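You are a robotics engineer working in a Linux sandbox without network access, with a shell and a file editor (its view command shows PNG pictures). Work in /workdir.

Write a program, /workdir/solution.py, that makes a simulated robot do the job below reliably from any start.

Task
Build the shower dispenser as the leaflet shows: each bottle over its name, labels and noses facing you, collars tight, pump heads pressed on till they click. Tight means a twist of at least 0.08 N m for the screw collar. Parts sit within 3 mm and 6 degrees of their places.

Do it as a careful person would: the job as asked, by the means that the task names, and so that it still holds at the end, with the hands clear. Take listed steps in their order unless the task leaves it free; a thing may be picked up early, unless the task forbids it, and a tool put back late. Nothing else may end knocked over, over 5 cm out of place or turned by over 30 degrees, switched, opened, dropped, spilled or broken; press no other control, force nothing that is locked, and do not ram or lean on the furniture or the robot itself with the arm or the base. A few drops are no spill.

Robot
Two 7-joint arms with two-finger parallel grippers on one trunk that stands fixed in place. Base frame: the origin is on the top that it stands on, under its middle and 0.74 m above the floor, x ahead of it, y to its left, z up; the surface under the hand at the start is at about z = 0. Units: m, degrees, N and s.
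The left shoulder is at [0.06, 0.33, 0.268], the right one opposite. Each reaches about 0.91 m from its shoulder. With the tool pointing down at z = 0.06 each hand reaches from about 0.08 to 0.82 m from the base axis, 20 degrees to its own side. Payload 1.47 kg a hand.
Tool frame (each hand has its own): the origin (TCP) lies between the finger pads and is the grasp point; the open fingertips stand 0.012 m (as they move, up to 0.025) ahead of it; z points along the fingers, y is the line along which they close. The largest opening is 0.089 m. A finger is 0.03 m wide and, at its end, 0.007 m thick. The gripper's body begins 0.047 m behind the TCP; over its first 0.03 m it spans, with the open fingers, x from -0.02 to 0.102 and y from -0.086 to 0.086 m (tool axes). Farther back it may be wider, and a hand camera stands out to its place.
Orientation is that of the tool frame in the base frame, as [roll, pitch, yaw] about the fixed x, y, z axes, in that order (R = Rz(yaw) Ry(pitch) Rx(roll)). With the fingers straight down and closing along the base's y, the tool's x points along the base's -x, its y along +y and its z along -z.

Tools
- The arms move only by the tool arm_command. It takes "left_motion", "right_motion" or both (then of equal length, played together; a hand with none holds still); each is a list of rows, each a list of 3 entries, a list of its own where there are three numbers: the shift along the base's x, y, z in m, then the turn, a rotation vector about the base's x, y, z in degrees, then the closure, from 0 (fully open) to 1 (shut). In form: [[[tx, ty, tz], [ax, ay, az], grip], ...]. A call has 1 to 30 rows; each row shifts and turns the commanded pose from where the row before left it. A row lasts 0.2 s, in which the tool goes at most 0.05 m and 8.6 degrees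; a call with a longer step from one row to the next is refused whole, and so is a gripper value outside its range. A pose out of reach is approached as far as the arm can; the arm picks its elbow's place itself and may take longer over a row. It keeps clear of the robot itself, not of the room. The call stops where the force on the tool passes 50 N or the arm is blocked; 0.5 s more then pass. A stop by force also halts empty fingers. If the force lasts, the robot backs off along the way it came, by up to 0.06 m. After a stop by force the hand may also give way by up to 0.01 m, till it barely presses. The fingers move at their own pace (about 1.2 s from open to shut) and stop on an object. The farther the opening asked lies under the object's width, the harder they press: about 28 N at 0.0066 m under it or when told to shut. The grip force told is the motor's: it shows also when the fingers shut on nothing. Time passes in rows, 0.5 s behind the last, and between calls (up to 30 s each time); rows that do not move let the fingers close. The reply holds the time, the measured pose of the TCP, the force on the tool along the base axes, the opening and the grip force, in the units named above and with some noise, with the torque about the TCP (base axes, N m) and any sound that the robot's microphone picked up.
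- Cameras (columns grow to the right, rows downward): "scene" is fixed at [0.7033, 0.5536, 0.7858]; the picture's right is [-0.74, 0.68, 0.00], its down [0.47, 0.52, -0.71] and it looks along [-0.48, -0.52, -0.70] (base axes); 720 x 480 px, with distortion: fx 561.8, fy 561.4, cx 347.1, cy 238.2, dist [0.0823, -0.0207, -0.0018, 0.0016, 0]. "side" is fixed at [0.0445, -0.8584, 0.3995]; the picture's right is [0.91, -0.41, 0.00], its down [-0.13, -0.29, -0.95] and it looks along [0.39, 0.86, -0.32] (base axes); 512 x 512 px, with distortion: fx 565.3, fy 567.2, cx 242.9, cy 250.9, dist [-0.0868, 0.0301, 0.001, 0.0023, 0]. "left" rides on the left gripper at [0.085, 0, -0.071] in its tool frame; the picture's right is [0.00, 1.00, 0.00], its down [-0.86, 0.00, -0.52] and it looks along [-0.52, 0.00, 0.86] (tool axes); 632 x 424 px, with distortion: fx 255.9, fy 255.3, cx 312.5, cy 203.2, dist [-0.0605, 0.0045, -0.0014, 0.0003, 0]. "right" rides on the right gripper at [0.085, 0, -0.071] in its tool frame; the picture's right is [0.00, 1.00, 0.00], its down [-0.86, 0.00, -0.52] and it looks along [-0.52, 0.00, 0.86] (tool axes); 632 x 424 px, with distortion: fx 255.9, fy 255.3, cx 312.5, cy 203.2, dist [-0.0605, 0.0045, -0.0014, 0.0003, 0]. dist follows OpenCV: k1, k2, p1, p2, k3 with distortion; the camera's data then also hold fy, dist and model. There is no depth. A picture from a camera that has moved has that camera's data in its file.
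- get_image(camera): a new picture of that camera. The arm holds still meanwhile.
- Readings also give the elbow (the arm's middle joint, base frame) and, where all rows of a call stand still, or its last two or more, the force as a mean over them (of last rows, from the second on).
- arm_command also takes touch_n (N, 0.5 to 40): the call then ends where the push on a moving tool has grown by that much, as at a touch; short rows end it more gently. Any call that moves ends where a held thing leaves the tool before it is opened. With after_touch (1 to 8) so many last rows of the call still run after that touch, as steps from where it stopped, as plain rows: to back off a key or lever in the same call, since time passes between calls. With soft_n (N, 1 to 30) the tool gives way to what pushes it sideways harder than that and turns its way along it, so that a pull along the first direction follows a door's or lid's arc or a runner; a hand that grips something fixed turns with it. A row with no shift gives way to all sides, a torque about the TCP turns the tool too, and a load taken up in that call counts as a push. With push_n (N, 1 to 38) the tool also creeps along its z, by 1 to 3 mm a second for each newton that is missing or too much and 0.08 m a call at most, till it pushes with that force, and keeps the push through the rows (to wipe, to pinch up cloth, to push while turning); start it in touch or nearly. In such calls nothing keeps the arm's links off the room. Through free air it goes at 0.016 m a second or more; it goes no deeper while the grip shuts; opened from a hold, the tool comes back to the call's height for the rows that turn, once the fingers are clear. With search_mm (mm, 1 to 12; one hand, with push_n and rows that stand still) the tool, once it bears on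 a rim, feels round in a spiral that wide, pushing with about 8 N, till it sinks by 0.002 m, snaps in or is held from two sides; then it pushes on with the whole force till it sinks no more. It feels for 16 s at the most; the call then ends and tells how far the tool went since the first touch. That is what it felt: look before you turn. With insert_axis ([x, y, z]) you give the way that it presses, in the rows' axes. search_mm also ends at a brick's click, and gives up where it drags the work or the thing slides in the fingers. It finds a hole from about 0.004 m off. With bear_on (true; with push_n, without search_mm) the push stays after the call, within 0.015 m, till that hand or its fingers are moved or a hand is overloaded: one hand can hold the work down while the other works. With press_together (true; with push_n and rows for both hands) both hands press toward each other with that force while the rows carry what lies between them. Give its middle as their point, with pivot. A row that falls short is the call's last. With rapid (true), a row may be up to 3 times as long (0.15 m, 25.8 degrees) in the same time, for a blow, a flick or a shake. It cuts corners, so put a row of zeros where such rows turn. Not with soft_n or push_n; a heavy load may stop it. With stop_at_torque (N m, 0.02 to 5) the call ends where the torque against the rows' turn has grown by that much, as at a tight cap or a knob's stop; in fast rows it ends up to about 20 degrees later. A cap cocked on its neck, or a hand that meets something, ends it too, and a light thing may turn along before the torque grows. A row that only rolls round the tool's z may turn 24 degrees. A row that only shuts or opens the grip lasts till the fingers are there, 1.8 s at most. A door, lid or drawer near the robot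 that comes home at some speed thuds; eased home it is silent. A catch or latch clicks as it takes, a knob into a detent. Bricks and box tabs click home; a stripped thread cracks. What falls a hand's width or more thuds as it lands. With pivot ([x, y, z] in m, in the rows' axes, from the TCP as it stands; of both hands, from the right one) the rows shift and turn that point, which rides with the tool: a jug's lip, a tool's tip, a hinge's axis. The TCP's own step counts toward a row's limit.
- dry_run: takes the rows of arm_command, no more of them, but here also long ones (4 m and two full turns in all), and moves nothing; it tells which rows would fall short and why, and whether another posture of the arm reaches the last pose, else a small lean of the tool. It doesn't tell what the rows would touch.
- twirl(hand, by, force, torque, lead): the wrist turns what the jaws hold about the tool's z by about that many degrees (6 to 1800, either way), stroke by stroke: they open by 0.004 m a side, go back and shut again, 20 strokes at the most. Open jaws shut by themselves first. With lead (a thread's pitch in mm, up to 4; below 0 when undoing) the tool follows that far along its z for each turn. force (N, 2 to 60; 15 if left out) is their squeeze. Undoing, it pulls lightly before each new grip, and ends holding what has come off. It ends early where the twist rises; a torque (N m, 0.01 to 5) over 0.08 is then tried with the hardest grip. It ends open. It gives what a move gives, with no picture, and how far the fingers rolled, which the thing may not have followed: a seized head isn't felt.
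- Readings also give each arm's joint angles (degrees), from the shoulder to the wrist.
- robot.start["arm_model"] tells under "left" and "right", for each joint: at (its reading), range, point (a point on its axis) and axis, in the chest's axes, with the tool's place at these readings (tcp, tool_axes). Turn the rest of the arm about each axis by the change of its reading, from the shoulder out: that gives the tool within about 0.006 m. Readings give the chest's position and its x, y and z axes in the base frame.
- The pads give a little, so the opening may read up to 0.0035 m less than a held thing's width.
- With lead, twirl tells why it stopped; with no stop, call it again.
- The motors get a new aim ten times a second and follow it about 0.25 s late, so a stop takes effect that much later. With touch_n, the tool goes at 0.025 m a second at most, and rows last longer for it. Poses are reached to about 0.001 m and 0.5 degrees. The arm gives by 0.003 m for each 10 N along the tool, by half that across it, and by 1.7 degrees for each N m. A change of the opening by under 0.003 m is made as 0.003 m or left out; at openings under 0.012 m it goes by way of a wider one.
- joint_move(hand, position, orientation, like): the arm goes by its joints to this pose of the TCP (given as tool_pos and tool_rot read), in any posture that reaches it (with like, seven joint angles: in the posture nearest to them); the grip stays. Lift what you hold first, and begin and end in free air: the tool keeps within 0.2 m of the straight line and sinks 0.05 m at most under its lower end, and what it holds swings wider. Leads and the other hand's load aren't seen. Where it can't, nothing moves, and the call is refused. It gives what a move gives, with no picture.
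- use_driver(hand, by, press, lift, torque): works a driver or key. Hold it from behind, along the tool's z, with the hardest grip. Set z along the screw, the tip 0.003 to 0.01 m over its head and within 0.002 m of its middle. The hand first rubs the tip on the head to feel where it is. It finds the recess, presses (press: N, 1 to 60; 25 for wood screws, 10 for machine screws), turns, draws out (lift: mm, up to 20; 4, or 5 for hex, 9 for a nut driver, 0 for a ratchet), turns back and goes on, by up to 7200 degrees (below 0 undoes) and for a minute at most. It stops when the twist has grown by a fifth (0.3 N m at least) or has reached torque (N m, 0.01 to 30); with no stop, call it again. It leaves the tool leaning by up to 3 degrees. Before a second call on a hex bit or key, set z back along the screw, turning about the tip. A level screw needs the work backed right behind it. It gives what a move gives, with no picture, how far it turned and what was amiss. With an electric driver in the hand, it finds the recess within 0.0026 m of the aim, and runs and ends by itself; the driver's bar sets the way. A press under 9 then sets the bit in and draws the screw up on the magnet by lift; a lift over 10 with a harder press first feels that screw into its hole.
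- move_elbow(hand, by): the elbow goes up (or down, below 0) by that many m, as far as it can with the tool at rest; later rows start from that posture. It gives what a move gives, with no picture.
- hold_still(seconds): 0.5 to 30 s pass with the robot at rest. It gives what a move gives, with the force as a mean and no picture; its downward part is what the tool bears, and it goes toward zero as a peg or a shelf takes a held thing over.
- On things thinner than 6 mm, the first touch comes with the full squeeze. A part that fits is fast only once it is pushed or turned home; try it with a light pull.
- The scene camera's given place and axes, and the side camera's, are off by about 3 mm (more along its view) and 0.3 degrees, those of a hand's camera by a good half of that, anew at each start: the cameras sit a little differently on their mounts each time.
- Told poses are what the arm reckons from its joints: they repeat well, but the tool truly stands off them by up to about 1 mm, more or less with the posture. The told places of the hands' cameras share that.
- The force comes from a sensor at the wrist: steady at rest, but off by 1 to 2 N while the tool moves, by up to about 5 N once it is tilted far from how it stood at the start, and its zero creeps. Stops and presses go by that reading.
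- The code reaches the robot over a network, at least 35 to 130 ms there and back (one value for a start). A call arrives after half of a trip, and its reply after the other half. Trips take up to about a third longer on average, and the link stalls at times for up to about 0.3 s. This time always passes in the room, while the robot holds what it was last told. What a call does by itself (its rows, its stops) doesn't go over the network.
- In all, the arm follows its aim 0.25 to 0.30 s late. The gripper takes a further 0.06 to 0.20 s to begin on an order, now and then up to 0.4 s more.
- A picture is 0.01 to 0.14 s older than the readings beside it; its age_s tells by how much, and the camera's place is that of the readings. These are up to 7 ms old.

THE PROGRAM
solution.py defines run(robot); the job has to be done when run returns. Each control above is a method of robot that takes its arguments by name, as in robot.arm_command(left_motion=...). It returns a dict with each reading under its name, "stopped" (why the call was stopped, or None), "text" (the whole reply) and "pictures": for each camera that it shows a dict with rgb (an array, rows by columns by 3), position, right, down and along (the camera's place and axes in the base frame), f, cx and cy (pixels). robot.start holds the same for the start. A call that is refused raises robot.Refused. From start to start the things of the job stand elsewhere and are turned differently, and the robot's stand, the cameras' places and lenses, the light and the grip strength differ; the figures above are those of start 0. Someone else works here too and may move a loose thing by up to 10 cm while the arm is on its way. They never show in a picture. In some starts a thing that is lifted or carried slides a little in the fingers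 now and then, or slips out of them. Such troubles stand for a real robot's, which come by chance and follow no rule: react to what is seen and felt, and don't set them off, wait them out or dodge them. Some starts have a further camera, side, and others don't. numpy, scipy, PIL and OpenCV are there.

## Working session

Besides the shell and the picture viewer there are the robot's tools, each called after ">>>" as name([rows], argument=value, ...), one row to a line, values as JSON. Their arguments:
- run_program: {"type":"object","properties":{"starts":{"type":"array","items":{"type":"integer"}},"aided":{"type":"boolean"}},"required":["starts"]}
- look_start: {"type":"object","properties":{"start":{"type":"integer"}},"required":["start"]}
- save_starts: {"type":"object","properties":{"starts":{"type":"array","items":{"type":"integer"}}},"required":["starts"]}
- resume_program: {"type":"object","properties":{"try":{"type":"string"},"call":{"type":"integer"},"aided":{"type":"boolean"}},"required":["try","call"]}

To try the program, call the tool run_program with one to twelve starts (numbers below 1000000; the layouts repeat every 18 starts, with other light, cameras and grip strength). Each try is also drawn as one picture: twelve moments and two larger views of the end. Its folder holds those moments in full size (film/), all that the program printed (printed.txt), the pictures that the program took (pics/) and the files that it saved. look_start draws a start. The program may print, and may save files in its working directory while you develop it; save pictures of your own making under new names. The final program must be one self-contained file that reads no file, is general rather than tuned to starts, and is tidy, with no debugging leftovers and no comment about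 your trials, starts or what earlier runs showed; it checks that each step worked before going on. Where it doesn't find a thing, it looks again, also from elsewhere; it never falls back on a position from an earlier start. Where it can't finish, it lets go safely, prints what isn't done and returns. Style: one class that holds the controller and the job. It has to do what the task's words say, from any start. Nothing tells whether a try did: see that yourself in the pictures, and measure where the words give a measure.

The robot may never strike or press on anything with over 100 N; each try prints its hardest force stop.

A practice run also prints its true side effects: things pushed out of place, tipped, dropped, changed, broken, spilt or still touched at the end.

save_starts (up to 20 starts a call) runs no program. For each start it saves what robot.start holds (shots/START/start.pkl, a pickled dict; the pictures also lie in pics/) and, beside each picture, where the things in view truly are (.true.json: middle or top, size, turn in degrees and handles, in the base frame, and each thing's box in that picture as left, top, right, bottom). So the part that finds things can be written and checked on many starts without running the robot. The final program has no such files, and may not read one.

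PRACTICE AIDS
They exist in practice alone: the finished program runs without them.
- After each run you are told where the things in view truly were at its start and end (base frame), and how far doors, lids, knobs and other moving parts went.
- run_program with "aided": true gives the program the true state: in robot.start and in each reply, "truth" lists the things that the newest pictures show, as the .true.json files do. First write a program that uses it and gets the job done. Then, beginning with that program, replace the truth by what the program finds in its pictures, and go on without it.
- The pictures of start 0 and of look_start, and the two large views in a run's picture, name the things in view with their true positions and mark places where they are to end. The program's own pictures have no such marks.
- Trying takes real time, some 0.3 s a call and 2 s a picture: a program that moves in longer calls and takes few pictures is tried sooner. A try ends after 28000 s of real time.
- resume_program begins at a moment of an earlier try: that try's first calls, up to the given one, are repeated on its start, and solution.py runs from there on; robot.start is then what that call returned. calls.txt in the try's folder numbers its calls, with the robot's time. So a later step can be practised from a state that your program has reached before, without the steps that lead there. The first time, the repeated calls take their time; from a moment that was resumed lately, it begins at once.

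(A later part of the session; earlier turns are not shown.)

```bash
cd /workdir && cat src/g_job.py
```

```text
    # Handling

    def way_to_grip(self, part):
        """The best way to take up a part, if there is any: best so that it can be fitted at once."""
        options, best = [], None
        for grip in GRIPS[part.kind] + pinches(part):
            tool = part.pose @ grip.frame
            tilt = angle(tool[:3, 2], -Z)
            gaze = angle((tool @ turn(Y, -CAMERA_SLANT))[:3, 2], -Z)
            cost = grip.cost + tilt / 25 + max(gaze - 40, 0) / 12 + 3 * abs(tool[2, 1]) + CHANCE.uniform(0, 2 * part.failures)
            options += [(cost + 3 * rank + 5 * (not final), hand, grip, final) for final in {False, grip.final and part.sure}
                        for rank, hand in enumerate(self.hands_for(middle_of(part))) if tilt < (62 if grip.rest is None else 70)]
        for cost, hand, grip, final in sorted(options, key=lambda option: option[0]):
            if best and best.cost <= cost:
                break
            way, offset = self.approach(hand, part, grip, self.without(part)), inverse(grip.frame)
            if way and not (best and best.cost <= cost + way.cost):
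                way.cost, way.final = cost + way.cost, final
                if self.seating(hand, part, offset) is not None if final else self.detour(hand, part, offset, grip):
                    best = way
        return best

    def detour(self, hand, part, offset, grip):
        """The move that gets a badly held part ready for a better grip, if there is any."""
        if self.free_place(hand, part, offset, grip.rest) is not None:
            return self.set_down
        if grip.rest is None and part.kind in ("pump", "collar", "head") and self.meeting(hand, part, offset, grip.width):
            return self.hand_over
        return None

    def approach(self, hand, part, grip, others):
        """How wide the jaws can open on their way to a grip, and how tight that gets; None if too tight."""
        tool = part.pose @ grip.frame
        shut = new_hand(tool, grip.width + 0.002)
        skin = carry(tool, shut.shape.skin)
        if skin[:, 2].min() < 0.0005 or min(gap([part], skin).min(), gap([shut], carry(part.pose, part.shape.skin)).min()) < 0:
            return None
        closed, least = self.stance(hand, tool, grip.width, others), 0.002 / (1 + part.failures)
        if closed < least or self.stance(hand, moved(tool, 0.012 * Z), grip.width, others) < least / 2:
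            return None

        def room_above(rise):
            return self.stance(hand, moved(tool @ shift(0, 0, -0.07), rise), grip.width + 0.02, others + [part])

        def leads_out(way):
            rooms = (room_above(rise * way) for rise in np.arange(0.04, 0.3, 0.04))
            return any(room > 0.02 for room in itertools.takewhile(lambda room: room > 0.002, rooms))

        open_above = leads_out(Z)
        if room_above(0) < 0.004 or not (open_above or any(map(leads_out, ways_up(tool)))):
            return None
        for spare in (0.024, 0.016, 0.01, 0.006):
            poses = [new_hand(tool @ shift(0, 0, -back), grip.width + spare) for back in (0, 0.015, 0.03, 0.05)]
            room = min(closed, clearance(poses, others))
            if room > least and min(gap([part], carry(pose.pose, pose.shape.skin)).min() for pose in poses) > 0.001:
                cost = max(0.006 - room, 0) / 0.003 + (0.024 - spare) / 0.012 + 4 * (not open_above)
                return Record(hand=hand, grip=grip, opening=grip.width + spare, cost=cost + 3 * (gap(self.cloths, skin).min() < 0))
        return None

    def shut_in(self, part, grips, others, tightness):
        """Tells whether the way to each of some grips is tighter than given."""
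        ways = (self.approach(hand, part, grip, others) for grip in grips for hand in HANDS
                if (part.pose @ grip.frame)[2, 2] < -0.47)
        return not any(way and way.cost < tightness for way in ways)

    def take(self, part, way):
        """Grips a part where it lies and lifts it clear."""
        hand = way.hand
        part.failures += 1
        self.park(partner(hand))
        self.jaws(hand, way.opening)
        before = part.pose @ way.grip.frame @ shift(0, 0, -0.07)
        self.travel(hand, before)
        view = self.picture(hand)
        if part.failures < 3 and in_sight(part, view, self.without(part)) > 0.5:
            self.check(part, [view], spread(0.7, 0.7, 0.3, 0.1, 0.1, 1), (4, 3, 2, 2), 0.45 * part.quality)
        self.close_on(hand, part, way)
        self.loads[hand].origin = part.pose
        self.glide(hand, moved(self.tool(hand), lift_of(part) * Z), 0.01)
        if part.kind != "pump" and not self.way_up(hand):
            self.glide(hand, before, 0.005)
        part.failures -= 1

    def close_on(self, hand, part, way):
        goal = part.pose @ way.grip.frame
        self.glide(hand, goal @ shift(0, 0, -0.06))
        self.lower(hand, goal)
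        bumped = not alike(self.tool(hand), goal, 0.003, 5)
        if bumped:
            self.barred.append((hand, goal))
        else:
            self.jaws(hand, 0)
        if bumped or not (way.grip.width - 0.005 if way.final else way.grip.width / 2) < self.opening(hand) < way.grip.width + 0.003:
            self.jaws(hand, way.opening)
            self.glide(hand, goal @ shift(0, 0, -0.07), 0.01)
            raise RuntimeError(f"the {hand} hand didn't get hold of a {part.kind}")
        offset = inverse(self.tool(hand)) @ part.pose
        offset[1, 3] -= (offset @ way.grip.contact)[1, 3]
        self.loads[hand] = Record(thing=part, offset=offset, final=way.final, grip=way.grip, origin=None)

    def let_go(self, hand):
        """Opens the jaws and draws them off what they held."""
        load = self.loads.pop(hand)
        self.jaws(hand, load.grip.width + 0.01)
        self.glide(hand, self.tool(hand) @ shift(0, 0, -0.07 if load.thing.kind in BOTTLES else -0.045), 0.008)

    def free_spots(self, hand, others, radius, girth):
        """Spots on the bare table, well apart, for a thing of some greatest and least half width; the best first."""
        across = np.arange(self.sides[0] + 0.07 + radius, self.sides[1] - 0.07 - radius, 0.02)
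        spots = np.stack(np.meshgrid(np.arange(0.18, 0.47, 0.02), across, 0.004), -1).reshape(-1, 3)
        room = gap(others, spots, 0.05 + radius) - girth
        reach = np.linalg.norm(spots - self.arms[hand].points[0] * (1, 1, 0), axis=1)
        merit = room - 0.15 * abs(reach - 0.3) - 0.3 * np.maximum(0.23 - spots[:, 0], 0)
        usable = (room > 0.012) & (reach < 0.7) & (gap(self.cloths, spots, 0.1) > 0.07)
        while usable.any():
            spot = spots[usable][np.argmax(merit[usable])]
            usable &= np.linalg.norm(spots - spot, axis=1) > 0.043
            yield spot * (1, 1, 0)

    def free_place(self, hand, part, offset, rest):
        """A pose on the bare table in which a hand can put a part down: upright, if no other rest is given."""
        others, margin = self.without(part) + self.cloths, 0 if hand in self.loads else 0.003
        next_grips = [grip for grip in GRIPS[part.kind] if grip.cost < 4 and part.kind in LONG_PINCHES and rest is not None]
        rest = np.eye(4) if rest is None else rest
        lack = 0.0015 - clearance([new_hand(rest @ inverse(offset), 0.024)], [])
        if (part.kind == "pump" and not next_grips) or lack > 0.006 - 2 * margin:
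            return None
        radius = np.linalg.norm(carry(rest, part.shape.corners)[:, :2], axis=1).max()
        spots = self.free_spots(hand, others, radius, radius if radius < 0.05 else 0.02)
        for spot, yaw in itertools.product(spots, range(0, 360, 20)):
            pose = shift(spot + max(lack, 0) * Z) @ turn(Z, yaw) @ rest
            tool = pose @ inverse(offset)
            wrist = carry(tool, -0.25 * Z) - self.arms[hand].points[0]
            if np.linalg.norm(wrist) < 0.26 + margin or gap(others, carry(pose, part.shape.skin)).min() < 0.01:
                continue
            if self.stance(hand, tool, 0.06, others) < 0.001 or any(
                    self.stance(hand, above, 0.089, others) < 0.014 + margin
                    for above in (tool @ shift(0, 0, -0.07), moved(tool, 0.025 * Z), moved(tool, 0.15 * Z))):
                continue
            if not next_grips or not self.shut_in(new_thing(part.kind, pose), next_grips, others, 1.2):
                return pose
        return None

    def set_down(self, hand):
        """Puts what a hand holds on a free place of the table, or else back where it came from."""
        load = self.loads[hand]
        part, place = load.thing, self.free_place(hand, load.thing, load.offset, load.grip.rest)
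        if place is None:
            place, part.failures = load.origin, part.failures + 1
        if place is None:
            raise RuntimeError(f"there is no room to set the {part.kind} down")
        self.travel(hand, moved(place, (lift_of(part) + 0.028) * Z) @ inverse(load.offset))
        self.check_load(hand, [self.picture(hand)])
        goal = place @ inverse(load.offset)
        if not self.lower(hand, moved(goal, (lift_of(part) + 0.013) * Z), 4):
            self.lower(hand, moved(goal, -0.006 * Z), 4)
        if self.tool(hand)[2, 3] > goal[2, 3] + 0.012:
            self.barred.append((hand, goal))
            self.glide(hand, moved(goal, (lift_of(part) + 0.04) * Z), 0.008)
            raise RuntimeError(f"something is in the way of the {part.kind}")
        self.let_go(hand)

    def meeting(self, giver, part, offset, width):
        """Where and how the other hand can take a part over so as to fit it."""
        taker, others = partner(giver), self.without(part)
        giving = [new_hand(shift(Z) @ inverse(offset), width + spare) for spare in (0, 0.01)]
        for grip in sorted((grip for grip in GRIPS[part.kind] if grip.final), key=lambda g: g.cost + 9 * g.frame[2, 2]):
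            taking = [new_hand(shift(Z) @ grip.frame @ shift(0, 0, -back), grip.width + spare)
                      for back, spare in ((0, 0), (0, 0.016), (0.015, 0.016))]
            if clearance(taking, giving) < 0.002 or self.seating(taker, part, inverse(grip.frame)) is None:
                continue
            across = along((0, 0, 0), Y if giver == "right" else -Y) @ inverse(
                along((0, 0, 0), giving[0].pose[:3, 2] - grip.frame[:3, 2]))
            for place, roll in itertools.product(MEETING_PLACES, range(0, 360, 30)):
                pose = shift(place) @ turn(Y, roll) @ across
                tools = pose @ inverse(offset), pose @ grip.frame
                if max(tool[2, 2] for tool in tools) < 0.2 and all(
                        self.stance(hand, tool @ shift(0, 0, -back), 0.05, others) > 0.022
                        for hand, tool in zip((giver, taker), tools) for back in (0, 0.07)) and self.stance(
                        taker, tools[1] @ shift(0, 0, -0.09), 0.05, self.body(giver, tools[0])) > 0.027:
                    return Record(pose=pose, grip=grip, opening=grip.width + 0.016, final=True)
        return None

    def hand_over(self, giver):
        """Passes a part to the other hand, which takes it the right way up."""
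        taker, load = partner(giver), self.loads[giver]
        part = load.thing
        self.check_load(giver, [self.picture(giver)])
        way = self.meeting(giver, part, load.offset, load.grip.width)
        if way is None:
            raise RuntimeError(f"the hands can't pass the {part.kind} over")
        self.travel(giver, way.pose @ inverse(load.offset))
        self.jaws(taker, way.opening)
        self.travel(taker, part.pose @ way.grip.frame @ shift(0, 0, -0.09))
        self.glide(taker, part.pose @ way.grip.frame @ shift(0, 0, -0.06))
        self.check_load(giver, [self.picture(hand) for hand in HANDS])
        self.close_on(taker, part, way)
        self.let_go(giver)
        self.park(giver)

    def pick_up(self, kinds):
        """Takes up one of the loose parts of some kinds, first those that stand and lie near."""
        loose = [thing for thing in self.things if thing.kind in kinds and thing.slot is None]
        for part in sorted(loose, key=lambda thing: 9 * thing.failures - (thing.pose[2, 2] > 0.9)
                           + np.linalg.norm(middle_of(thing) - middle_of(self.holder))):
            self.study(part)
            way = self.way_to_grip(part)
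            if way:
                return self.take(part, way)
            part.failures += 1
        raise RuntimeError(f"there is no {'way to grip a' if loose else 'loose'} {' or '.join(kinds)}")

    def fetch(self, kinds):
        """Gets a part of some kinds into a hand that can fit it; returns that hand."""
        for _ in range(8):
            hand, load = next(iter(self.loads.items()), (None, None))
            if hand is None:
                self.pick_up(kinds)
            elif load.final and self.seating(hand, load.thing, load.offset) is not None:
                return hand
            else:
                (self.detour(hand, load.thing, load.offset, load.grip) or self.set_down)(hand)
        raise RuntimeError(f"no hand gets a good grip on a {' or '.join(kinds)}")

    # The job

    def seated(self, kind, slot):
        return next((thing for thing in self.things if thing.kind == kind and thing.slot == slot), None)

    def slot_for(self, kind):
        if kind in BOTTLES:
            return BOTTLES.index(kind)
        return 1 if kind == "bar" else next(slot for slot in range(3) if self.seated(kind, slot) is None)

    def support(self, kind, slot):
        """The thing that a part is centred on."""
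        return self.seated({"pump": BOTTLES[slot], "collar": "pump", "head": "pump"}.get(kind), slot) or self.holder

    def seat(self, kind, slot):
        """The pose in which a part comes to rest."""
        pose, support = self.holder.pose @ shift(POCKETS[slot] * MM, 0, SEATS[kind]), self.support(kind, slot)
        if support is not self.holder:
            pose[:2, 3] = carry(support.pose, (SEATS[kind] - support.pose[2, 3]) * Z)[:2]
        return pose

    def seating(self, hand, part, offset):
        """How a hand has to turn a part about its axis to fit it; None if it can't."""
        seat, others = self.seat(part.kind, self.slot_for(part.kind)), self.without(part)
        turns = [turn(Z, yaw) for yaw in range(0, 360, {0: 15, 2: 180}.get(part.shape.symmetry, 360))]
        width = GRIPS[part.kind][0].width + 0.01
        for spin in sorted(turns, key=lambda spin: (seat @ spin @ inverse(offset))[0, 0]):
            tool = seat @ spin @ inverse(offset)
            hover = moved(tool, ENTRIES[part.kind][0] * Z)
            if tool[2, 2] < -0.7 and all(self.stance(hand, pose, width, others) > least for pose, least in (
                    (tool, 0.001), (hover, 0.004), (moved(hover @ shift(0, 0, -0.05), 0.05 * Z), 0.019))):
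                return spin
        return None

    def place_holder(self):
        """Slides the holder round on the table till it has room and its names face the robot."""
        for hand in list(self.loads):
< truncated lines 262-266 >
...         if alike(self.holder.pose, path[-1], 0.04, 2):
                return self.make_room(self.holder.pose)
            self.slide_holder(path)
        raise RuntimeError("the holder doesn't face the robot")

    def holder_grip(self, path):
        """The hand and the grip across the middle pocket that get farthest along a path, and how far."""
        best, others = None, self.without(self.holder)
        for hand, yaw in itertools.product(self.hands_for(middle_of(self.holder)), (90, 270)):
            frame, count = shift(0, 0, 0.033) @ down(yaw), 0
            joints = posture(self.arms[hand], self.holder.pose @ frame)
            for pose in [self.holder.pose] + path if joints is not None else ():
                joints = posture(self.arms[hand], pose @ frame, joints)
                if joints is None or self.forearm_room(hand, joints, others) < 0.005 or clearance(
                        [new_hand(moved(pose @ frame, rise * Z), 0.089) for rise in (0, 0.04)], others) < 0.008:
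                    break
                count += 1
            if count > 1 and (best is None or count - 1 > best[2]):
                best = hand, frame, count - 1
        if best is None:
            raise RuntimeError("there is no way to grip the holder")
        return best

    def slide_holder(self, path):
        """Slides the holder, which is too heavy to lift, along a path as far as one grip goes."""
        holder = self.holder
        hand, frame, count = self.holder_grip(path)
        self.park(partner(hand))
        self.travel(hand, moved(holder.pose @ frame, 0.14 * Z))
        self.jaws(hand, 0.089)
        self.check(holder, [self.picture(hand)], spread(2, 2, 0.05, 0.02, 0.02, 1), least=0.3)
        try:
            self.grip_holder(hand, holder.pose @ frame)
            for goals in (path[:count], path[count - 1:count], path[count - 1:count]):
                self.drag_holder(hand, goals)
                if count < len(path) or not self.measure(holder, [self.picture(hand)], spread(8, 3, 0.05, 0.02, 0.02, 6),
                                                         (30, 22, 16, 12, 9, 6, 4, 3, 2), 0.25):
                    break
                if np.linalg.norm(change(holder.pose, goals[-1])[1]) < 0.7:
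                    break
        finally:
            self.jaws(hand, 0.089)
            self.glide(hand, moved(self.tool(hand), 0.13 * Z), 0.01)
        self.check(holder, self.circle(holder, [hand]), LEVEL, (16, 12, 9, 6, 4, 3, 2), 0.25)

    def grip_holder(self, hand, goal):
        """Grips the holder and takes a part of its weight, so that it slides easily."""
        self.glide(hand, moved(goal, 0.13 * Z))
        if self.lower(hand, goal):
            raise RuntimeError("the fingers don't enter the holder's pockets")
        rest = self.push(hand)
        self.jaws(hand, 0)
        if abs(self.opening(hand) - 0.083) > 0.004:
            raise RuntimeError("the fingers didn't get hold of the holder")
        for _ in range(6):
            if self.push(hand) > rest - 6:
                self.follow(hand, [(0.0015 * Z, np.zeros(3))])

    def drag_holder(self, hand, goals):
        grip, steps = inverse(self.holder.pose) @ self.tool(hand), []
        for start, end in itertools.pairwise([self.holder.pose] + goals):
            offset, spin = change(start, end)
            steps += [(offset * (1, 1, 0) / 3, spin * Z / 3)] * 3
        try:
            self.follow(hand, steps)
        finally:
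            self.holder.pose = upright(self.tool(hand) @ inverse(grip))
            self.holder.pose[2, 3] = 0

    def make_room(self, place):
        """Moves those small parts away that the holder would shut in, once it stands filled at a place."""
        filled = [new_thing("holder", place), new_thing("bar", place @ shift(0, 0, SEATS["bar"]))] + [
            new_thing(kind, place @ shift(x, 0, SEATS[kind])) for x in POCKETS * MM for kind in ("green", "collar", "head")]
        for part in [thing for thing in self.things if thing.kind in ("collar", "head") and thing.failures < 3]:
            others = self.without(part, self.holder) + filled
            if not self.shut_in(part, GRIPS[part.kind] + pinches(part), others, 0.1):
                continue
            self.study(part)
            while part.failures < 3 and self.shut_in(part, GRIPS[part.kind] + pinches(part), others, 1.2):
                way = self.way_to_grip(part)
                if way:
                    self.take(part, way)
                    self.set_down(way.hand)
                    break
                part.failures += 1

    def insert(self, hand):
        """Lowers the held part into its place, aiming by the hand's camera and then by feel."""
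        load = self.loads[hand]
        part, entries, slot = load.thing, ENTRIES[load.thing.kind], self.slot_for(load.thing.kind)
        spin, support = self.seating(hand, part, load.offset), self.support(part.kind, slot)
        near = spread(1, 1, 0.1, 0.05, 0.05, 0.3)
        prior = near * (1, 0.2, 1, 1, 1, 1) if support is self.holder else near

        def aim(height):
            return moved(self.seat(part.kind, slot) @ spin, height * Z) @ inverse(load.offset)

        self.park(partner(hand))
        if part.kind == "bar":
            self.travel(hand, moved(aim(entries[0] + 0.015), 0.05 * X * np.sign(0.33 - self.holder.pose[0, 3])))
            view = self.picture(hand)
            if in_sight(support, view, self.without(support)) > 0.25:
                self.check(support, [view], near)
        self.travel(hand, aim(entries[0] + 0.015))
        for _ in range(3):
            for entry in entries:
                for _ in range(3):
                    views = [self.picture(hand)]
                    self.check_load(hand, views)
                    if not self.measure(support, views, prior) and part.kind != "bar":
                        self.check(self.holder, views, near / 2, least=0.12)
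                    if alike(self.tool(hand), aim(entry), 0.002, 2):
                        break
                    self.glide(hand, moved(aim(entry), max(self.tool(hand)[2, 3] - aim(entry)[2, 3], 0) * Z), 0.005)
                    self.lower(hand, aim(entry))
                self.glide(hand, aim(entry))
                if entry != entries[-1] and self.lower(hand, aim(entries[-1]), 3):
                    break
            else:
                if (self.push_on if part.kind == "head" else self.feel_in)(hand, aim(0)):
                    sunk = part.pose[2, 3] - SEATS["head"] if part.kind == "head" else 0
                    self.let_go(hand)
                    part.slot, part.pose = slot, moved(self.seat(part.kind, slot) @ spin, sunk * Z)
                    return
            self.glide(hand, moved(self.tool(hand), (SEATS[part.kind] + entries[0] - part.pose[2, 3]) * Z), 0.005)
        load.final = False
        raise RuntimeError(f"a {part.kind} doesn't go into its place")

    def feel_in(self, hand, goal):
        """Lowers the held part to its seat, feeling round for the way in if it catches; tells whether it got there.

        A collar only has to hang on the pump's stem, since the turning fingers centre it.
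        """
        short = 0.016 if self.loads[hand].thing.kind == "collar" else 0.0025
        self.lower(hand, moved(goal, -0.004 * Z))
        if self.tool(hand)[2, 3] > goal[2, 3] + short:
            self.stay(hand, 5, push_n=9, search_mm=4, insert_axis=[0, 0, -1])
        return self.tool(hand)[2, 3] < goal[2, 3] + short

    def push_on(self, hand, goal):
        """Pushes the held head onto its stem, where that takes it deepest; tells whether it sticks."""
        head, depths = self.loads[hand].thing, []
        for offset in 0.0016 * np.array([0 * X, X, Y, -X, -Y]):
            self.glide(hand, moved(goal, offset + 0.006 * Z), 0.004)
            head.clicked = self.bear_down(hand, moved(goal, offset - 0.003 * Z), 5)
            depths.append((goal[2, 3] - self.tool(hand)[2, 3], offset))
            if depths[-1][0] > -0.0014:
                break
            self.glide(hand, moved(self.tool(hand), 0.004 * Z))
        else:
            offset = max(depths, key=lambda depth: depth[0])[1]
            self.glide(hand, moved(goal, offset + 0.005 * Z), 0.004)
        head.clicked = head.clicked or self.bear_down(hand, moved(goal, offset - 0.0075 * Z), 33)
        self.check_load(hand, [self.picture(hand)])
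        return head.clicked or head.pose[2, 3] < SEATS["head"] - 0.002

    def over(self, part, height, opening):
        """Takes the nearer hand, fingers down, over a seated part; returns the hand."""
        hands = sorted(HANDS, key=lambda hand: np.linalg.norm(change(self.tool(hand), part.pose)[0]))
        for hand, yaw in itertools.product(hands, (0, 20, -20, 180)):
            goal = shift(part.pose[:3, 3] + height * Z) @ down(yaw)
            if self.stance(hand, goal, opening, self.things) > 0.004:
                self.park(partner(hand))
                self.travel(hand, goal)
                self.jaws(hand, opening)
                return hand
        raise RuntimeError(f"no hand gets over a {part.kind}")

    def tighten(self, collar):
        """Screws a collar down till the twist rises with the collar at the end of its thread."""
        hand, twisted = self.over(collar, 0.07, 0.048), False
        for _ in range(6):
            seat, views = self.seat("collar", collar.slot), [self.picture(hand)]
            self.check(collar, views, spread(1, 1, 2, 0.5, 0.5, 1), (9, 6, 4, 3, 2, 2),
                       guesses=[moved(seat, rise * MM * Z) for rise in (-9, -4.5, 0, 10)])
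            self.measure(self.seated("pump", collar.slot), views, spread(0.7, 0.7, 0.1, 0.05, 0.05, 0.3))
            if twisted and collar.pose[2, 3] < COLLAR_TIGHT + 0.0025:
                return
            twisted = self.twirl(hand, collar, -240 if twisted else 1300)
        raise RuntimeError("a collar didn't come tight")

    def twirl(self, hand, collar, by):
        """Turns a collar about its pump; tells whether that ended because the twist rose."""
        seat, goal = self.seat("collar", collar.slot), self.tool(hand)
        goal[:3, 3] = *seat[:2, 3], min(collar.pose[2, 3], seat[2, 3]) + 0.006 + fingertip(0.032)
        by = min(by, 360 * (goal[2, 3] - fingertip(0.032) - COLLAR_TIGHT - 0.002) / PITCH)
        try:
            self.glide(hand, moved(goal, 0.04 * Z))
            if self.lower(hand, goal):
                raise RuntimeError("the fingers don't get round a collar")
            self.call("twirl", hand, dict(hand=hand, by=float(by), force=15, torque=0.15, lead=float(np.sign(by) * PITCH / MM)))
            return by > 0 and "twist" in (self.now["stopped"] or "")
        finally:
            self.jaws(hand, 0.048)
            self.glide(hand, moved(self.tool(hand), (seat[2, 3] + 0.07 - self.tool(hand)[2, 3]) * Z), 0.008)

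    def measure_head(self, head, hand):
        """Measures a head on its stem; returns how far its nose is turned from the holder's front."""
        self.check(head, [self.picture(hand)], spread(0.7, 0.7, 1.5, 0.5, 0.5, 8), (10, 7, 5, 3, 2, 2),
                   guesses=[head.pose @ turn(Z, yaw) for yaw in range(12, 360, 12)])
        return wrap(heading(head.pose[:3, 0]) - heading(self.holder.pose[:3, 0]))

    def aim_nose(self, head):
        """Turns a head on its stem till its nose faces the robot; returns the hand that is over it."""
        hand = self.over(head, 0.075, 0.04)
        for _ in range(3):
            error = self.measure_head(head, hand)
            if abs(error) < 2.5:
                return hand
            goal = head.pose @ min((shift(0, 0, 0.01 + fingertip(0.024)) @ down(yaw) for yaw in (90, 270)),
                                   key=lambda frame: np.linalg.norm(change(self.tool(hand), head.pose @ frame)[1]))
            try:
                self.glide(hand, moved(goal, 0.035 * Z))
                if not self.lower(hand, goal):
                    self.jaws(hand, 0.022)
                    self.glide(hand, moved(self.tool(hand), spin=-error * Z))
                    head.pose = moved(head.pose, spin=-error * Z)
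            finally:
                self.jaws(hand, 0.04)
                self.glide(hand, moved(self.tool(hand), 0.045 * Z), 0.008)
        raise RuntimeError("a nose doesn't face the robot")

    def press(self, head):
        """Presses a head on with the shut fingertips till it clicks."""
        hand = self.aim_nose(head)
        if head.clicked:
            return
        self.jaws(hand, 0)
        goal, height = self.tool(hand), 0.022 + fingertip(0)
        goal[:3, 3] = head.pose[:3, 3] + height * Z
        try:
            self.glide(hand, moved(goal, 0.015 * Z), 0.008)
            self.glide(hand, moved(goal, 0.005 * Z), 0.004)
            head.clicked = self.bear_down(hand, moved(goal, -0.014 * Z), 42)
            head.pose[2, 3] = self.tool(hand)[2, 3] - height
        finally:
            self.glide(hand, moved(self.tool(hand), 0.04 * Z), 0.008)
        self.aim_nose(head)
        if not head.clicked and head.pose[2, 3] > HEAD_HOME + 0.0015:
            raise RuntimeError("a head didn't click")

    def do_step(self, kinds):
        """Fits one more part of some kinds."""
        part = next((thing for thing in self.things if thing.slot is not None and not thing.done), None)
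        if part is None:
            hand = self.fetch(kinds)
            part = self.loads[hand].thing
            self.insert(hand)
            if part.kind not in ("collar", "head"):
                self.check(part, [self.picture(hand)], spread(0.5, 0.5, 0.1, 0.05, 0.05, 0.3), least=0.12)
        if part.kind == "collar":
            self.tighten(part)
        if part.kind == "head":
            self.press(part)
        part.done = True

    def steps_left(self):
        return STEPS[sum(thing.done for thing in self.things):]

    def run(self):
        failures = 0
        while self.steps_left() and failures < 8:
            try:
                if failures or not self.surveys:
                    self.survey()
                if all(thing.slot is None for thing in self.things):
                    self.place_holder()
                self.do_step(self.steps_left()[0])
                failures, self.barred = 0, []
            except RuntimeError as trouble:
                print(f"Trouble: {trouble}.")
                failures += 1
        self.withdraw()
        left = ["bottle" if kinds is BOTTLES else kinds[0] for kinds in self.steps_left()]
        print(f"Not fitted: {', '.join(left)}." if left else "The dispenser is built.")

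    def withdraw(self):
        """Puts down what the hands still hold and takes them clear."""
        for hand in HANDS:
            for move in [self.set_down] * (hand in self.loads) + [self.rise, self.park]:
                try:
                    move(hand)
                except RuntimeError as trouble:
                    print(f"Trouble: {trouble}.")


def run(robot):
    Dispenser(robot).run()
```

```bash
cd /workdir && cat src/e_motion.py src/f_see.py
```

```text
FACING = -90
PARKED = {"left": shift(0.19, 0.56, 0.36) @ down(240), "right": shift(0.19, -0.56, 0.36) @ down(-240)}
HUBS = {"left": shift(0.35, 0.15, 0.4) @ down(130), "right": shift(0.35, -0.15, 0.4) @ down(-130)}
SURVEYS = (((0.36, -0.05, 90), (0.36, 0.18, 90), (0.45, 0.3, 180), (0.36, 0.17, 270), (0.36, 0.45, 270)),
           ((0.3, 0.02, 30), (0.48, 0.1, 130), (0.3, 0.12, 180), (0.5, 0.38, 220), (0.28, 0.42, 280)))
CAMERA_PLACE, CAMERA_SLANT, TABLE_TINT = np.array([0.085, 0, -0.071]), 31, np.array([1.13, 1.03, 0.84])
COUNTS = {"leaflet": 1, "holder": 1, "pump board": 1, "bottle board": 1, "pump": 3, "bar": 1,
          "green": 1, "brown": 1, "cream": 1, "collar": 3, "head": 3}
LEAST_QUALITY = {**dict.fromkeys(COUNTS, 0.21), **dict.fromkeys(("green", "brown", "collar", "head"), 0.27)}
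SEATS = {**dict.fromkeys(BOTTLES, 0.014), "bar": 0.121, "pump": 0.149, "collar": 0.1405, "head": 0.18}
ENTRIES = {**dict.fromkeys(BOTTLES, (0.036,)), "bar": (0.042,), "pump": (0.135, 0.042), "collar": (0.054,),
           "head": (0.016,)}
MEETING_PLACES = ((0.33, 0, 0.3), (0.4, 0, 0.33), (0.3, 0, 0.38))
PITCH, COLLAR_TIGHT, HEAD_HOME = 0.003, 0.1315, 0.172
STEPS = [BOTTLES] * 3 + [("bar",)] + [("pump",)] * 3 + [("collar",)] * 3 + [("head",)] * 3


class Dispenser:
    """The controller and the job. A step that goes wrong raises RuntimeError and is tried anew."""

    def __init__(self, robot):
        self.robot, self.now = robot, robot.start
        self.arms = {hand: arm_model(robot.start, hand) for hand in HANDS}
        self.closure = dict.fromkeys(HANDS, 0.0)
        self.loads = {}
        self.trims = {hand: np.eye(4) for hand in HANDS}
        self.tints = {hand: [] for hand in HANDS}
        self.things = [new_thing("column", shift(*arm.points[0, :2], 0)) for arm in self.arms.values()]
        self.things.append(new_thing("mast", shift(0.04, 0, 0)))
        self.parked = {hand: self.body(hand, PARKED[hand]) + [new_thing("berth", shift(*arm.points[0, :2], 0))]
                       for hand, arm in self.arms.items()}
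        self.holder, self.calibrated, self.surveys, self.clicks = None, False, 0, 0
        self.decoys, self.barred, self.sides, self.cloths = [], [], [], []

    # Moving

    def tool(self, hand):
        frame = shift(self.now[f"{hand}_tool_pos"])
        frame[:3, :3] = Rotation.from_euler("xyz", self.now[f"{hand}_tool_rot"], degrees=True).as_matrix()
        return frame

    def joints(self, hand):
        return np.array(self.now[f"{hand}_joint angles"], float)

    def opening(self, hand):
        return self.now[f"{hand}_opening"]

    def push(self, hand):
        return self.now[f"{hand}_force"][2]

    def without(self, *things):
        return [other for other in self.things if all(other is not thing for thing in things)]

    def call(self, control, hand, arguments):
        """Runs a control of the robot and keeps track of what the hands hold."""
        self.now = getattr(self.robot, control)(**arguments)
        self.clicks += any(sound in self.now["text"].partition("heard:")[2] for sound in ("snap", "click"))
        for holder, load in list(self.loads.items()):
            load.thing.pose = self.tool(holder) @ load.offset
            if self.opening(holder) < 0.002 or (holder == hand and "left the tool" in (self.now["stopped"] or "")):
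                del self.loads[holder]
                self.things = self.without(load.thing)
                raise RuntimeError(f"the {load.thing.kind} slipped out of the {holder} hand")

    def rows(self, hand, steps, **options):
        motion = [[list(map(float, offset)), list(map(float, spin)), self.closure[hand]] for offset, spin in steps]
        self.call("arm_command", hand, {f"{hand}_motion": motion, **options})

    def stay(self, hand, count, **options):
        self.rows(hand, [(np.zeros(3), np.zeros(3))] * count, **options)

    def jaws(self, hand, opening):
        self.closure[hand] = float(np.clip(1 - opening / 0.089, 0, 1))
        self.stay(hand, 1)

    def glide(self, hand, goal, step=0.02, **options):
        """Moves straight to a pose; with touch_n, tells whether a touch ended the move."""
        offset, spin = change(self.tool(hand), goal)
        count = int(np.ceil(max(np.linalg.norm(offset) / step, np.linalg.norm(spin) / 5, 1)))
        return self.follow(hand, [(offset / count, spin / count)] * count, **options)

    def follow(self, hand, steps, **options):
        for first in range(0, len(steps), 30):
            self.rows(hand, steps[first:first + 30], **options)
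            if self.now["stopped"] and "touch_n" in options:
                return True
            if self.now["stopped"]:
                raise RuntimeError(f"the {hand} arm was stopped: {self.now['stopped']}")
        return False

    def lower(self, hand, goal, force=5):
        """Feels its way to a pose; tells whether something holds the tool up."""
        left = np.inf
        while True:
            touched = self.glide(hand, goal, 0.002, touch_n=force)
            before, left = left, np.linalg.norm(change(self.tool(hand), goal)[0])
            if left < (0.006 if touched else 0.0015) or before - left < 0.0015:
                return touched

    def bear_down(self, hand, goal, most):
        """Presses straight down to a pose, a force or a click, though the arm gives; then eases off. Tells of a click."""
        start, rest, clicks, sent, still = self.tool(hand), self.push(hand), self.clicks, np.zeros(3), np.zeros(3)
        for _ in range(30):
            step = 0.7 * change(self.tool(hand), goal)[0] * (1, 1, 0) - 0.002 * Z
            self.rows(hand, [(step, still), (still, still), (still, still)])
            sent += step
            if self.clicks > clicks or self.now["stopped"] or self.push(hand) - rest > most or self.tool(hand)[2, 3] < goal[2, 3]:
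                break
        if not self.now["stopped"]:
            self.follow(hand, [((change(start, self.tool(hand))[0] - sent) / 5, still)] * 5)
        return self.clicks > clicks

    def body(self, hand, tool=None):
        """An arm as it stands, or at a tool pose: hand, forearm and upper arm."""
        _, points, axes = forward(self.arms[hand], self.joints(hand) if tool is None else posture(self.arms[hand], tool))
        return [new_hand(self.tool(hand) if tool is None else tool, self.opening(hand)), forearm(points, axes),
                new_thing("limb", along(points[1], points[3] - points[1]))]

    def obstacles(self, hand, *ignored):
        load = [self.loads[hand].thing] if hand in self.loads else []
        return self.without(*load, *ignored) + self.body(partner(hand))

    def room(self, hand, joints, tool=None, obstacles=None):
        """Clearance of an arm and its load in a posture."""
        frame, points, axes = forward(self.arms[hand], joints)
        frame = frame if tool is None else tool
        obstacles = self.obstacles(hand) if obstacles is None else obstacles
        movers = [new_hand(frame, self.opening(hand))]
        if hand in self.loads:
            movers.append(new_thing(self.loads[hand].thing.kind, frame @ self.loads[hand].offset))
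        unseen = frame[2, 3] - 0.28 if not self.surveys else 1
        return min(unseen, clearance(movers, obstacles), self.forearm_room(hand, joints, obstacles))

    def forearm_room(self, hand, joints, obstacles):
        _, points, axes = forward(self.arms[hand], joints)
        return clearance([forearm(points, axes)],
                         [thing for thing in obstacles if thing.kind not in ("column", "mast")])

    def stance(self, hand, tool, opening, obstacles):
        """Clearance of an empty hand at a pose; below zero where the arm can't get there."""
        joints, obstacles = posture(self.arms[hand], tool), obstacles + self.parked[partner(hand)]
        if joints is None or self.forearm_room(hand, joints, obstacles) < 0.005 or any(
                other == hand and alike(pose, tool, 0.03, 12) for other, pose in self.barred):
            return -1.0
        return clearance([new_hand(tool, opening)], obstacles)

    def shafts(self, hand, frame, start, obstacles):
        """Poses and postures in free air that lie above a pose: straight above it, else slantwise."""
        least = min(self.room(hand, start, frame, obstacles), 0.004) - 0.003
        for way in ways_up(frame):
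            joints = start
            for rise in np.arange(0, 0.3, 0.02):
                above = moved(frame, rise * way)
                joints = posture(self.arms[hand], above, joints)
                room = -1 if joints is None else self.room(hand, joints, above, obstacles)
                if room < least:
                    break
                if room > 0.018 and round(rise / 0.02) % 2 == 0:
                    yield rise * np.linalg.norm(way) ** 3, above, joints
            else:
                return

    def reach(self, hand, goal):
        """Takes the tool to a pose, by a roundabout way if there is no direct one; tells whether it got there."""
        return posture(self.arms[hand], goal) is not None and any(
            (via is None or self.route(hand, via)) and self.route(hand, goal) for via in (None, HUBS[hand], PARKED[hand]))

    def travel(self, hand, goal):
        if self.reach(hand, goal):
            return
        self.rise(hand)
        if not self.reach(hand, goal):
            self.barred.append((hand, goal))
            raise RuntimeError(f"the {hand} arm finds no free way")

    def route(self, hand, goal):
        """Takes the tool to a pose through free air, no higher than it has to; tells whether it got there."""
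        joints, obstacles = posture(self.arms[hand], goal), self.obstacles(hand)
        starts = list(self.shafts(hand, self.tool(hand), self.joints(hand), obstacles))
        least = 0.012 if starts else min(self.room(hand, self.joints(hand)) - 0.006, 0.012)
        starts = starts or [(0, self.tool(hand), self.joints(hand))]
        ends = [] if joints is None else list(self.shafts(hand, goal, joints, obstacles))
        for start, end in sorted(itertools.product(starts, ends), key=lambda pair: pair[0][0] + pair[1][0]):
            shares = np.linspace(0, 1, int(np.abs(end[2] - start[2]).max() / 5) + 3)[1:-1]
            if all(self.room(hand, start[2] + share * (end[2] - start[2]), None, obstacles) > min(
                    least + 0.1 * min(share, 1 - share), 0.028) for share in sorted(shares, key=lambda s: abs(s - 0.5))):
                if start[0]:
                    self.glide(hand, start[1])
                if self.swing(hand, *end[1:]):
                    if end[0]:
                        self.glide(hand, goal)
                    return alike(self.tool(hand), goal, 0.006, 4)
                break
        return False

    def swing(self, hand, goal, joints):
        """Moves by the joints; tells whether the robot would."""
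        axes = goal[:3, :3]
        angles = [heading([axes[2, 2], axes[2, 1]]), heading([np.hypot(*axes[:2, 0]), -axes[2, 0]]), heading(axes[:, 0])]
        if np.hypot(*axes[:2, 0]) < 1e-4:
            angles[0], angles[2] = heading([axes[1, 1], -axes[1, 2]]), 0.0
        try:
            self.call("joint_move", hand, dict(hand=hand, position=goal[:3, 3].tolist(),
                                               orientation=list(map(float, angles)), like=joints.tolist()))
        except self.robot.Refused:
            return False
        if self.now["stopped"]:
            raise RuntimeError(f"the {hand} arm was stopped: {self.now['stopped']}")
        return True

    def way_up(self, hand):
        return next(self.shafts(hand, self.tool(hand), self.joints(hand), self.obstacles(hand)), None)

    def rise(self, hand):
        """Takes the tool into free air and then straight up, over all that stands on the table."""
        way = self.way_up(hand)
        if way and way[0]:
            self.glide(hand, way[1], 0.01)
        lack = 0.33 - self.tool(hand)[2, 3]
        if lack > 0.005:
            self.glide(hand, moved(self.tool(hand), lack * Z), 0.015)

    def park(self, hand):
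        if not alike(self.tool(hand), PARKED[hand], 0.02, 180):
            self.travel(hand, PARKED[hand])

    def hands_for(self, place):
        return sorted(HANDS, key=lambda hand: np.linalg.norm(place - self.arms[hand].points[0]))

    # Seeing

    def picture(self, hand):
        shot = self.robot.get_image(camera=hand)["pictures"][hand]
        told = shift(shot["position"])
        told[:3, :3] = Rotation.from_matrix(np.transpose([shot["right"], shot["down"], shot["along"]])).as_matrix()
        camera = told @ self.trims[hand]
        view = Record(hand=hand, told=told, camera=camera, inward=inverse(camera), dist=np.array(shot["dist"], float),
                      focal=np.array([shot["f"], shot["fy"]]), centre=np.array([shot["cx"], shot["cy"]]),
                      image=cv2.GaussianBlur(shot["rgb"].astype(np.float32), (0, 0), 0.6),
                      arms=self.body(hand)[:1] + self.body(partner(hand)))
        tint = None if self.surveys else table_tint(view)
        self.tints[hand] += [] if tint is None else [tint]
        self.sort_colours(view)
        return view

    def sort_colours(self, view):
        balance = TABLE_TINT / np.median(self.tints[view.hand] or [TABLE_TINT], axis=0)
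        view.maps = colour_maps(view.image * balance.astype(np.float32))

    def look_from(self, hand, poses):
        """Pictures from those of some tool poses that the arm can get to."""
        views = []
        self.park(partner(hand))
        if hand not in self.loads and self.opening(hand) < 0.08:
            self.rise(hand)
            self.jaws(hand, 0.089)
        for pose in poses:
            if self.reach(hand, pose):
                views.append(self.picture(hand))
        return views

    def outlook(self, hand, part, azimuth, slant, nearest):
        """The nearest free tool pose with a clear view of a part from some direction, and its posture."""
        place, obstacles = carry(part.pose, part.shape.solids[0].middle), self.obstacles(hand)
        axes = down(azimuth, slant - CAMERA_SLANT)
        sight = (axes @ turn(Y, -CAMERA_SLANT))[:3, 2]
        if blocked(place - 0.3 * sight, place[None], [t for t in self.without(part) if t.slot is None or part is not self.holder])[0]:
            return None
        for distance in np.arange(nearest, 0.36, 0.03):
            pose = shift(place - distance * sight) @ axes @ shift(-CAMERA_PLACE)
            joints = posture(self.arms[hand], pose)
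            if joints is not None and self.room(hand, joints, pose, obstacles) > 0.024:
                return Record(pose=pose, azimuth=azimuth, distance=distance, roll=joints[6])
        return None

    def circle(self, part, hands=None):
        """Close pictures of a part from three sides."""
        nearest = 0.16 + 0.6 * part.shape.radius
        for hand in hands or self.hands_for(middle_of(part)):
            self.park(partner(hand))
            options = [self.outlook(hand, part, azimuth, 36, nearest) for azimuth in range(0, 360, 30)]
            triples = list(itertools.combinations(sorted(filter(None, options), key=lambda o: o.roll), 3))
            if triples:
                best = max(triples, key=lambda three: min(b.roll - a.roll for a, b in itertools.pairwise(three)) ** 0.3
                           / (0.1 + sum(o.distance for o in three)) / (1 + (three[2].roll - three[0].roll) / 700))
                backward = abs(best[2].roll - self.joints(hand)[6]) < abs(best[0].roll - self.joints(hand)[6])
                views = self.look_from(hand, [o.pose for o in best[::-1 if backward else 1]])
                if len(views) > 1:
                    return views
        part.failures += 1
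        raise RuntimeError(f"no camera gets a close view of the {part.kind}")

    def survey(self):
        """Looks over the whole table and finds the things of the job."""
        views = []
        for hand in HANDS:
            self.rise(hand)
        for hand, side in zip(HANDS, (1, -1)):
            height = 0.36 + (0.1 if hand in self.loads else 0)
            views += self.look_from(hand, [shift(x, side * y, height) @ down(side * yaw)
                                           for x, y, yaw in SURVEYS[self.surveys % 2]])
        self.park("right")
        for view in views:
            self.sort_colours(view)
        self.sides, self.cloths = self.sides or [table_side(views, side) for side in (-1, 1)], cloths(views)
        self.find_things(views)
        self.surveys += 1
        for kind in COUNTS:
            if self.missing(kind) and (self.surveys == 1 or kind in ("holder", "leaflet", "pump board")):
                raise RuntimeError(f"a {kind} wasn't found")
        if not self.calibrated:
            self.calibrate(views)

    def missing(self, kind):
        return COUNTS[kind] - sum(thing.kind == kind for thing in self.things)

    def confirm(self, thing, views):
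        """Tells whether the views show a known thing at its place for sure; the empty holder's pockets are too alike."""
        again = try_pose(thing.kind, thing.pose, views_of(middle_of(thing), views, 8), self.without(thing))
        if thing is self.holder:
            return again.quality > 0.18 and any(part.slot is not None for part in self.things)
        there = again.quality > max(LEAST_QUALITY[thing.kind], 0.6 * thing.seen)
        if there and thing.slot is None:
            thing.pose = again.pose
        return there

    def find_things(self, views):
        """Keeps the known things that the views still show, and searches for the others."""
        loose = [t for t in self.without(*(load.thing for load in self.loads.values())) if t.kind in COUNTS and not t.done]
        doubtful = [thing for thing in loose if not self.confirm(thing, views)]
        self.things = self.without(*doubtful)
        for kind in COUNTS:
            wanted = self.missing(kind)
            if wanted:
                obstacles = [thing for thing in doubtful if thing.kind == kind and kind in FLAT[1:]]
                for thing in (self.candidates(kind, views, wanted) + obstacles)[:wanted]:
                    self.adopt(thing)
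            if kind == "bottle board" and not self.calibrated:
                flat = [thing for thing in self.things if thing.kind in FLAT[:3]]
                if flat:
                    fit(flat, views, self.things, [LEVEL] * len(flat), (4, 3, 2, 2), trims=self.trims)

    def candidates(self, kind, views, wanted):
        """Things of a kind that the views show, the likeliest first."""
        known = [thing for thing in self.things if kind != "holder" or thing.slot is None]
        found, guesses = [], stored_poses(kind, known)
        if self.surveys and self.holder and kind in self.steps_left()[0]:
            guesses += [moved(self.seat(kind, self.slot_for(kind)), rise * Z) for rise in (0, 0.012, 0.026)]
        for pose in guesses:
            thing = try_pose(kind, pose, views_of(pose[:3, 3], views, 8), known + found)
            found += [thing] * bool(thing.quality > LEAST_QUALITY[kind])
        if len(found) < wanted:
            decoys = [middle_of(decoy) for decoy in self.decoys if decoy.kind == kind]
            for thing in search(kind, views, known + found, wanted - len(found) + len(decoys) + 1):
                doubts = [np.linalg.norm(middle_of(thing) - place) < 0.025 for place in decoys]
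                thing.quality *= 0.75 ** sum(doubts + [gap(self.cloths, middle_of(thing)[None])[0] < 0])
                found += [thing] * bool(thing.quality > LEAST_QUALITY[kind])
        return sorted(found, key=lambda thing: -thing.quality)

    def adopt(self, thing):
        thing.seen = thing.quality
        if thing.kind == "holder":
            if self.holder:
                thing.pose = thing.pose @ turn(Z, 180 * (thing.pose[:3, 0] @ self.holder.pose[:3, 0] < 0))
                self.move(self.holder, thing.pose)
            self.holder = thing
        self.things.append(thing)

    def move(self, thing, pose):
        """Notes a thing's new pose; what sits in the holder goes along with it."""
        for part in self.things if thing is self.holder else ():
            if part.slot is not None:
                part.pose = pose @ inverse(thing.pose) @ part.pose
        thing.pose = pose

    def calibrate(self, views):
        """Finds how the cameras sit on the hands, and which side of the holder bears the names."""
        for hand in HANDS:
            views = views + self.circle(self.holder, [hand])
        things = [thing for thing in self.things if thing.kind in FLAT[:3] + ("green", "brown", "bar")]
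        fit(things, views, self.things, [LEVEL if thing.kind in FLAT else FREE for thing in things], (4, 3, 2, 2, 2),
            trims=self.trims)
        if not face_forward(self.holder, views, self.without(self.holder)):
            raise RuntimeError("the names on the holder can't be made out")
        self.calibrated = True

    def study(self, part):
        """Measures a loose part from close by, following it if it has been moved."""
        known = self.without(part)
        for _ in range(3):
            views, before = self.circle(part), middle_of(part)
            for view in views:
                hide(view, known)
            place = carry(part.pose, part.shape.solids[0].middle)
            found = polish(best_near(part.kind, place, views, known, [part.pose]), views, known)
            if found.quality < LEAST_QUALITY[part.kind] + 0.05:
                found = max([found] + search(part.kind, views, known), key=lambda thing: thing.quality)
            if found.quality < LEAST_QUALITY[part.kind]:
                break
            part.pose, part.quality = found.pose, found.quality
            if np.linalg.norm(middle_of(part) - before) < 0.04:
                self.settle(part, views)
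                if part.kind in BOTTLES and part.pose[2, 2] > 0.9:
                    part.sure = self.read_label(part, views)
                return
        self.things = known
        self.decoys.append(part)
        raise RuntimeError(f"a {part.kind} isn't where it seemed to be")

    def settle(self, part, views):
        """Sets a part plumb where the pictures allow that as well."""
        flip = turn(X, 180 * (part.pose[2, 2] < 0))
        pivot = shift(part.shape.middle * Z) @ flip
        plumb = new_thing(part.kind, upright(part.pose @ pivot) @ inverse(pivot))
        if angle(plumb.pose[:3, 2], part.pose[:3, 2]) < 0.12 / part.shape.radius:
            quality = fit([plumb], views, self.without(part), [spread(5, 5, 5, 0.05, 0.05, 10)], (3, 2, 2))[0]
            if quality > 0.92 * part.quality:
                part.pose = plumb.pose

    def read_label(self, bottle, views):
        """Finds the labelled face of a standing bottle; tells whether that is sure."""
        hand, views, yaw = views[0].hand, list(views), heading(bottle.pose[:3, 0])
        options = [self.outlook(hand, bottle, yaw + side, 52, 0.19) or self.outlook(hand, bottle, yaw + side + 25, 48, 0.19)
                   or self.outlook(hand, bottle, yaw + side - 25, 48, 0.19) for side in SQUARE]
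        for option in sorted(filter(None, options), key=lambda o: o.roll * -np.sign(self.joints(hand)[6])):
            if face_forward(bottle, views, self.without(bottle), 2.5):
                break
            views += self.look_from(hand, [option.pose])
        return face_forward(bottle, views, self.without(bottle))

    def measure(self, thing, views, prior, reaches=(6, 4, 3, 2, 2), least=0.17, guesses=()):
        """Measures a thing anew; tells whether the views show it about where it was, or near one of some guesses."""
        trials = [new_thing(thing.kind, pose) for pose in (thing.pose, *guesses)]
        qualities = [fit([trial], views, self.without(thing), [prior], reaches)[0] for trial in trials]
        if max(qualities) >= least:
            self.move(thing, trials[np.argmax(qualities)].pose)
        return max(qualities) >= least

    def check(self, thing, views, prior, reaches=(6, 4, 3, 2, 2), least=0.17, guesses=()):
        if not self.measure(thing, views, prior, reaches, least, guesses):
            raise RuntimeError(f"the {thing.kind} isn't where it was")

    def check_load(self, hand, views):
        """Measures how a part sits in the fingers; it may have slid or turned in them."""
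        load, tool, trials = self.loads[hand], self.tool(hand), []
        part, spin = load.thing, 6 if load.thing.kind == "head" else 0.5
        fall = tool @ shift((load.offset @ load.grip.contact)[:3, 3]) @ turn(Y, heading(-tool[2, (2, 0)]) / 2)
        held, slid, loose = (spread(across, 0.35, along, 0.6, tip, spin)
                             for across, along, tip in ((0.6, 0.6, 1.5), (0.8, 4, 6), (3, 4, 12)))
        guesses = [(held, 0, 0, 1.15), (loose, 0.003, 0, 0.85)] + [(slid, by * MM, 0, 1) for by in (-5, 0, 5, 11)]
        if part.kind == "head":
            guesses += [(slid, 0, sign * yaw, 0.95) for yaw in (12, 25, 40) for sign in (1, -1)]
        for prior, slide, yaw, trust in guesses:
            thing = new_thing(part.kind, moved(part.pose, slide * fall[:3, 2]) @ turn(Z, yaw))
            reaches = (5, 4, 3, 2, 2) if prior is held else (10, 7, 5, 3, 2, 2)
            trials.append((trust * fit([thing], views, self.without(part), [prior], reaches, fall)[0], thing.pose))
        quality, part.pose = max(trials, key=lambda trial: trial[0])
        load.offset = inverse(tool) @ part.pose
        return quality
```

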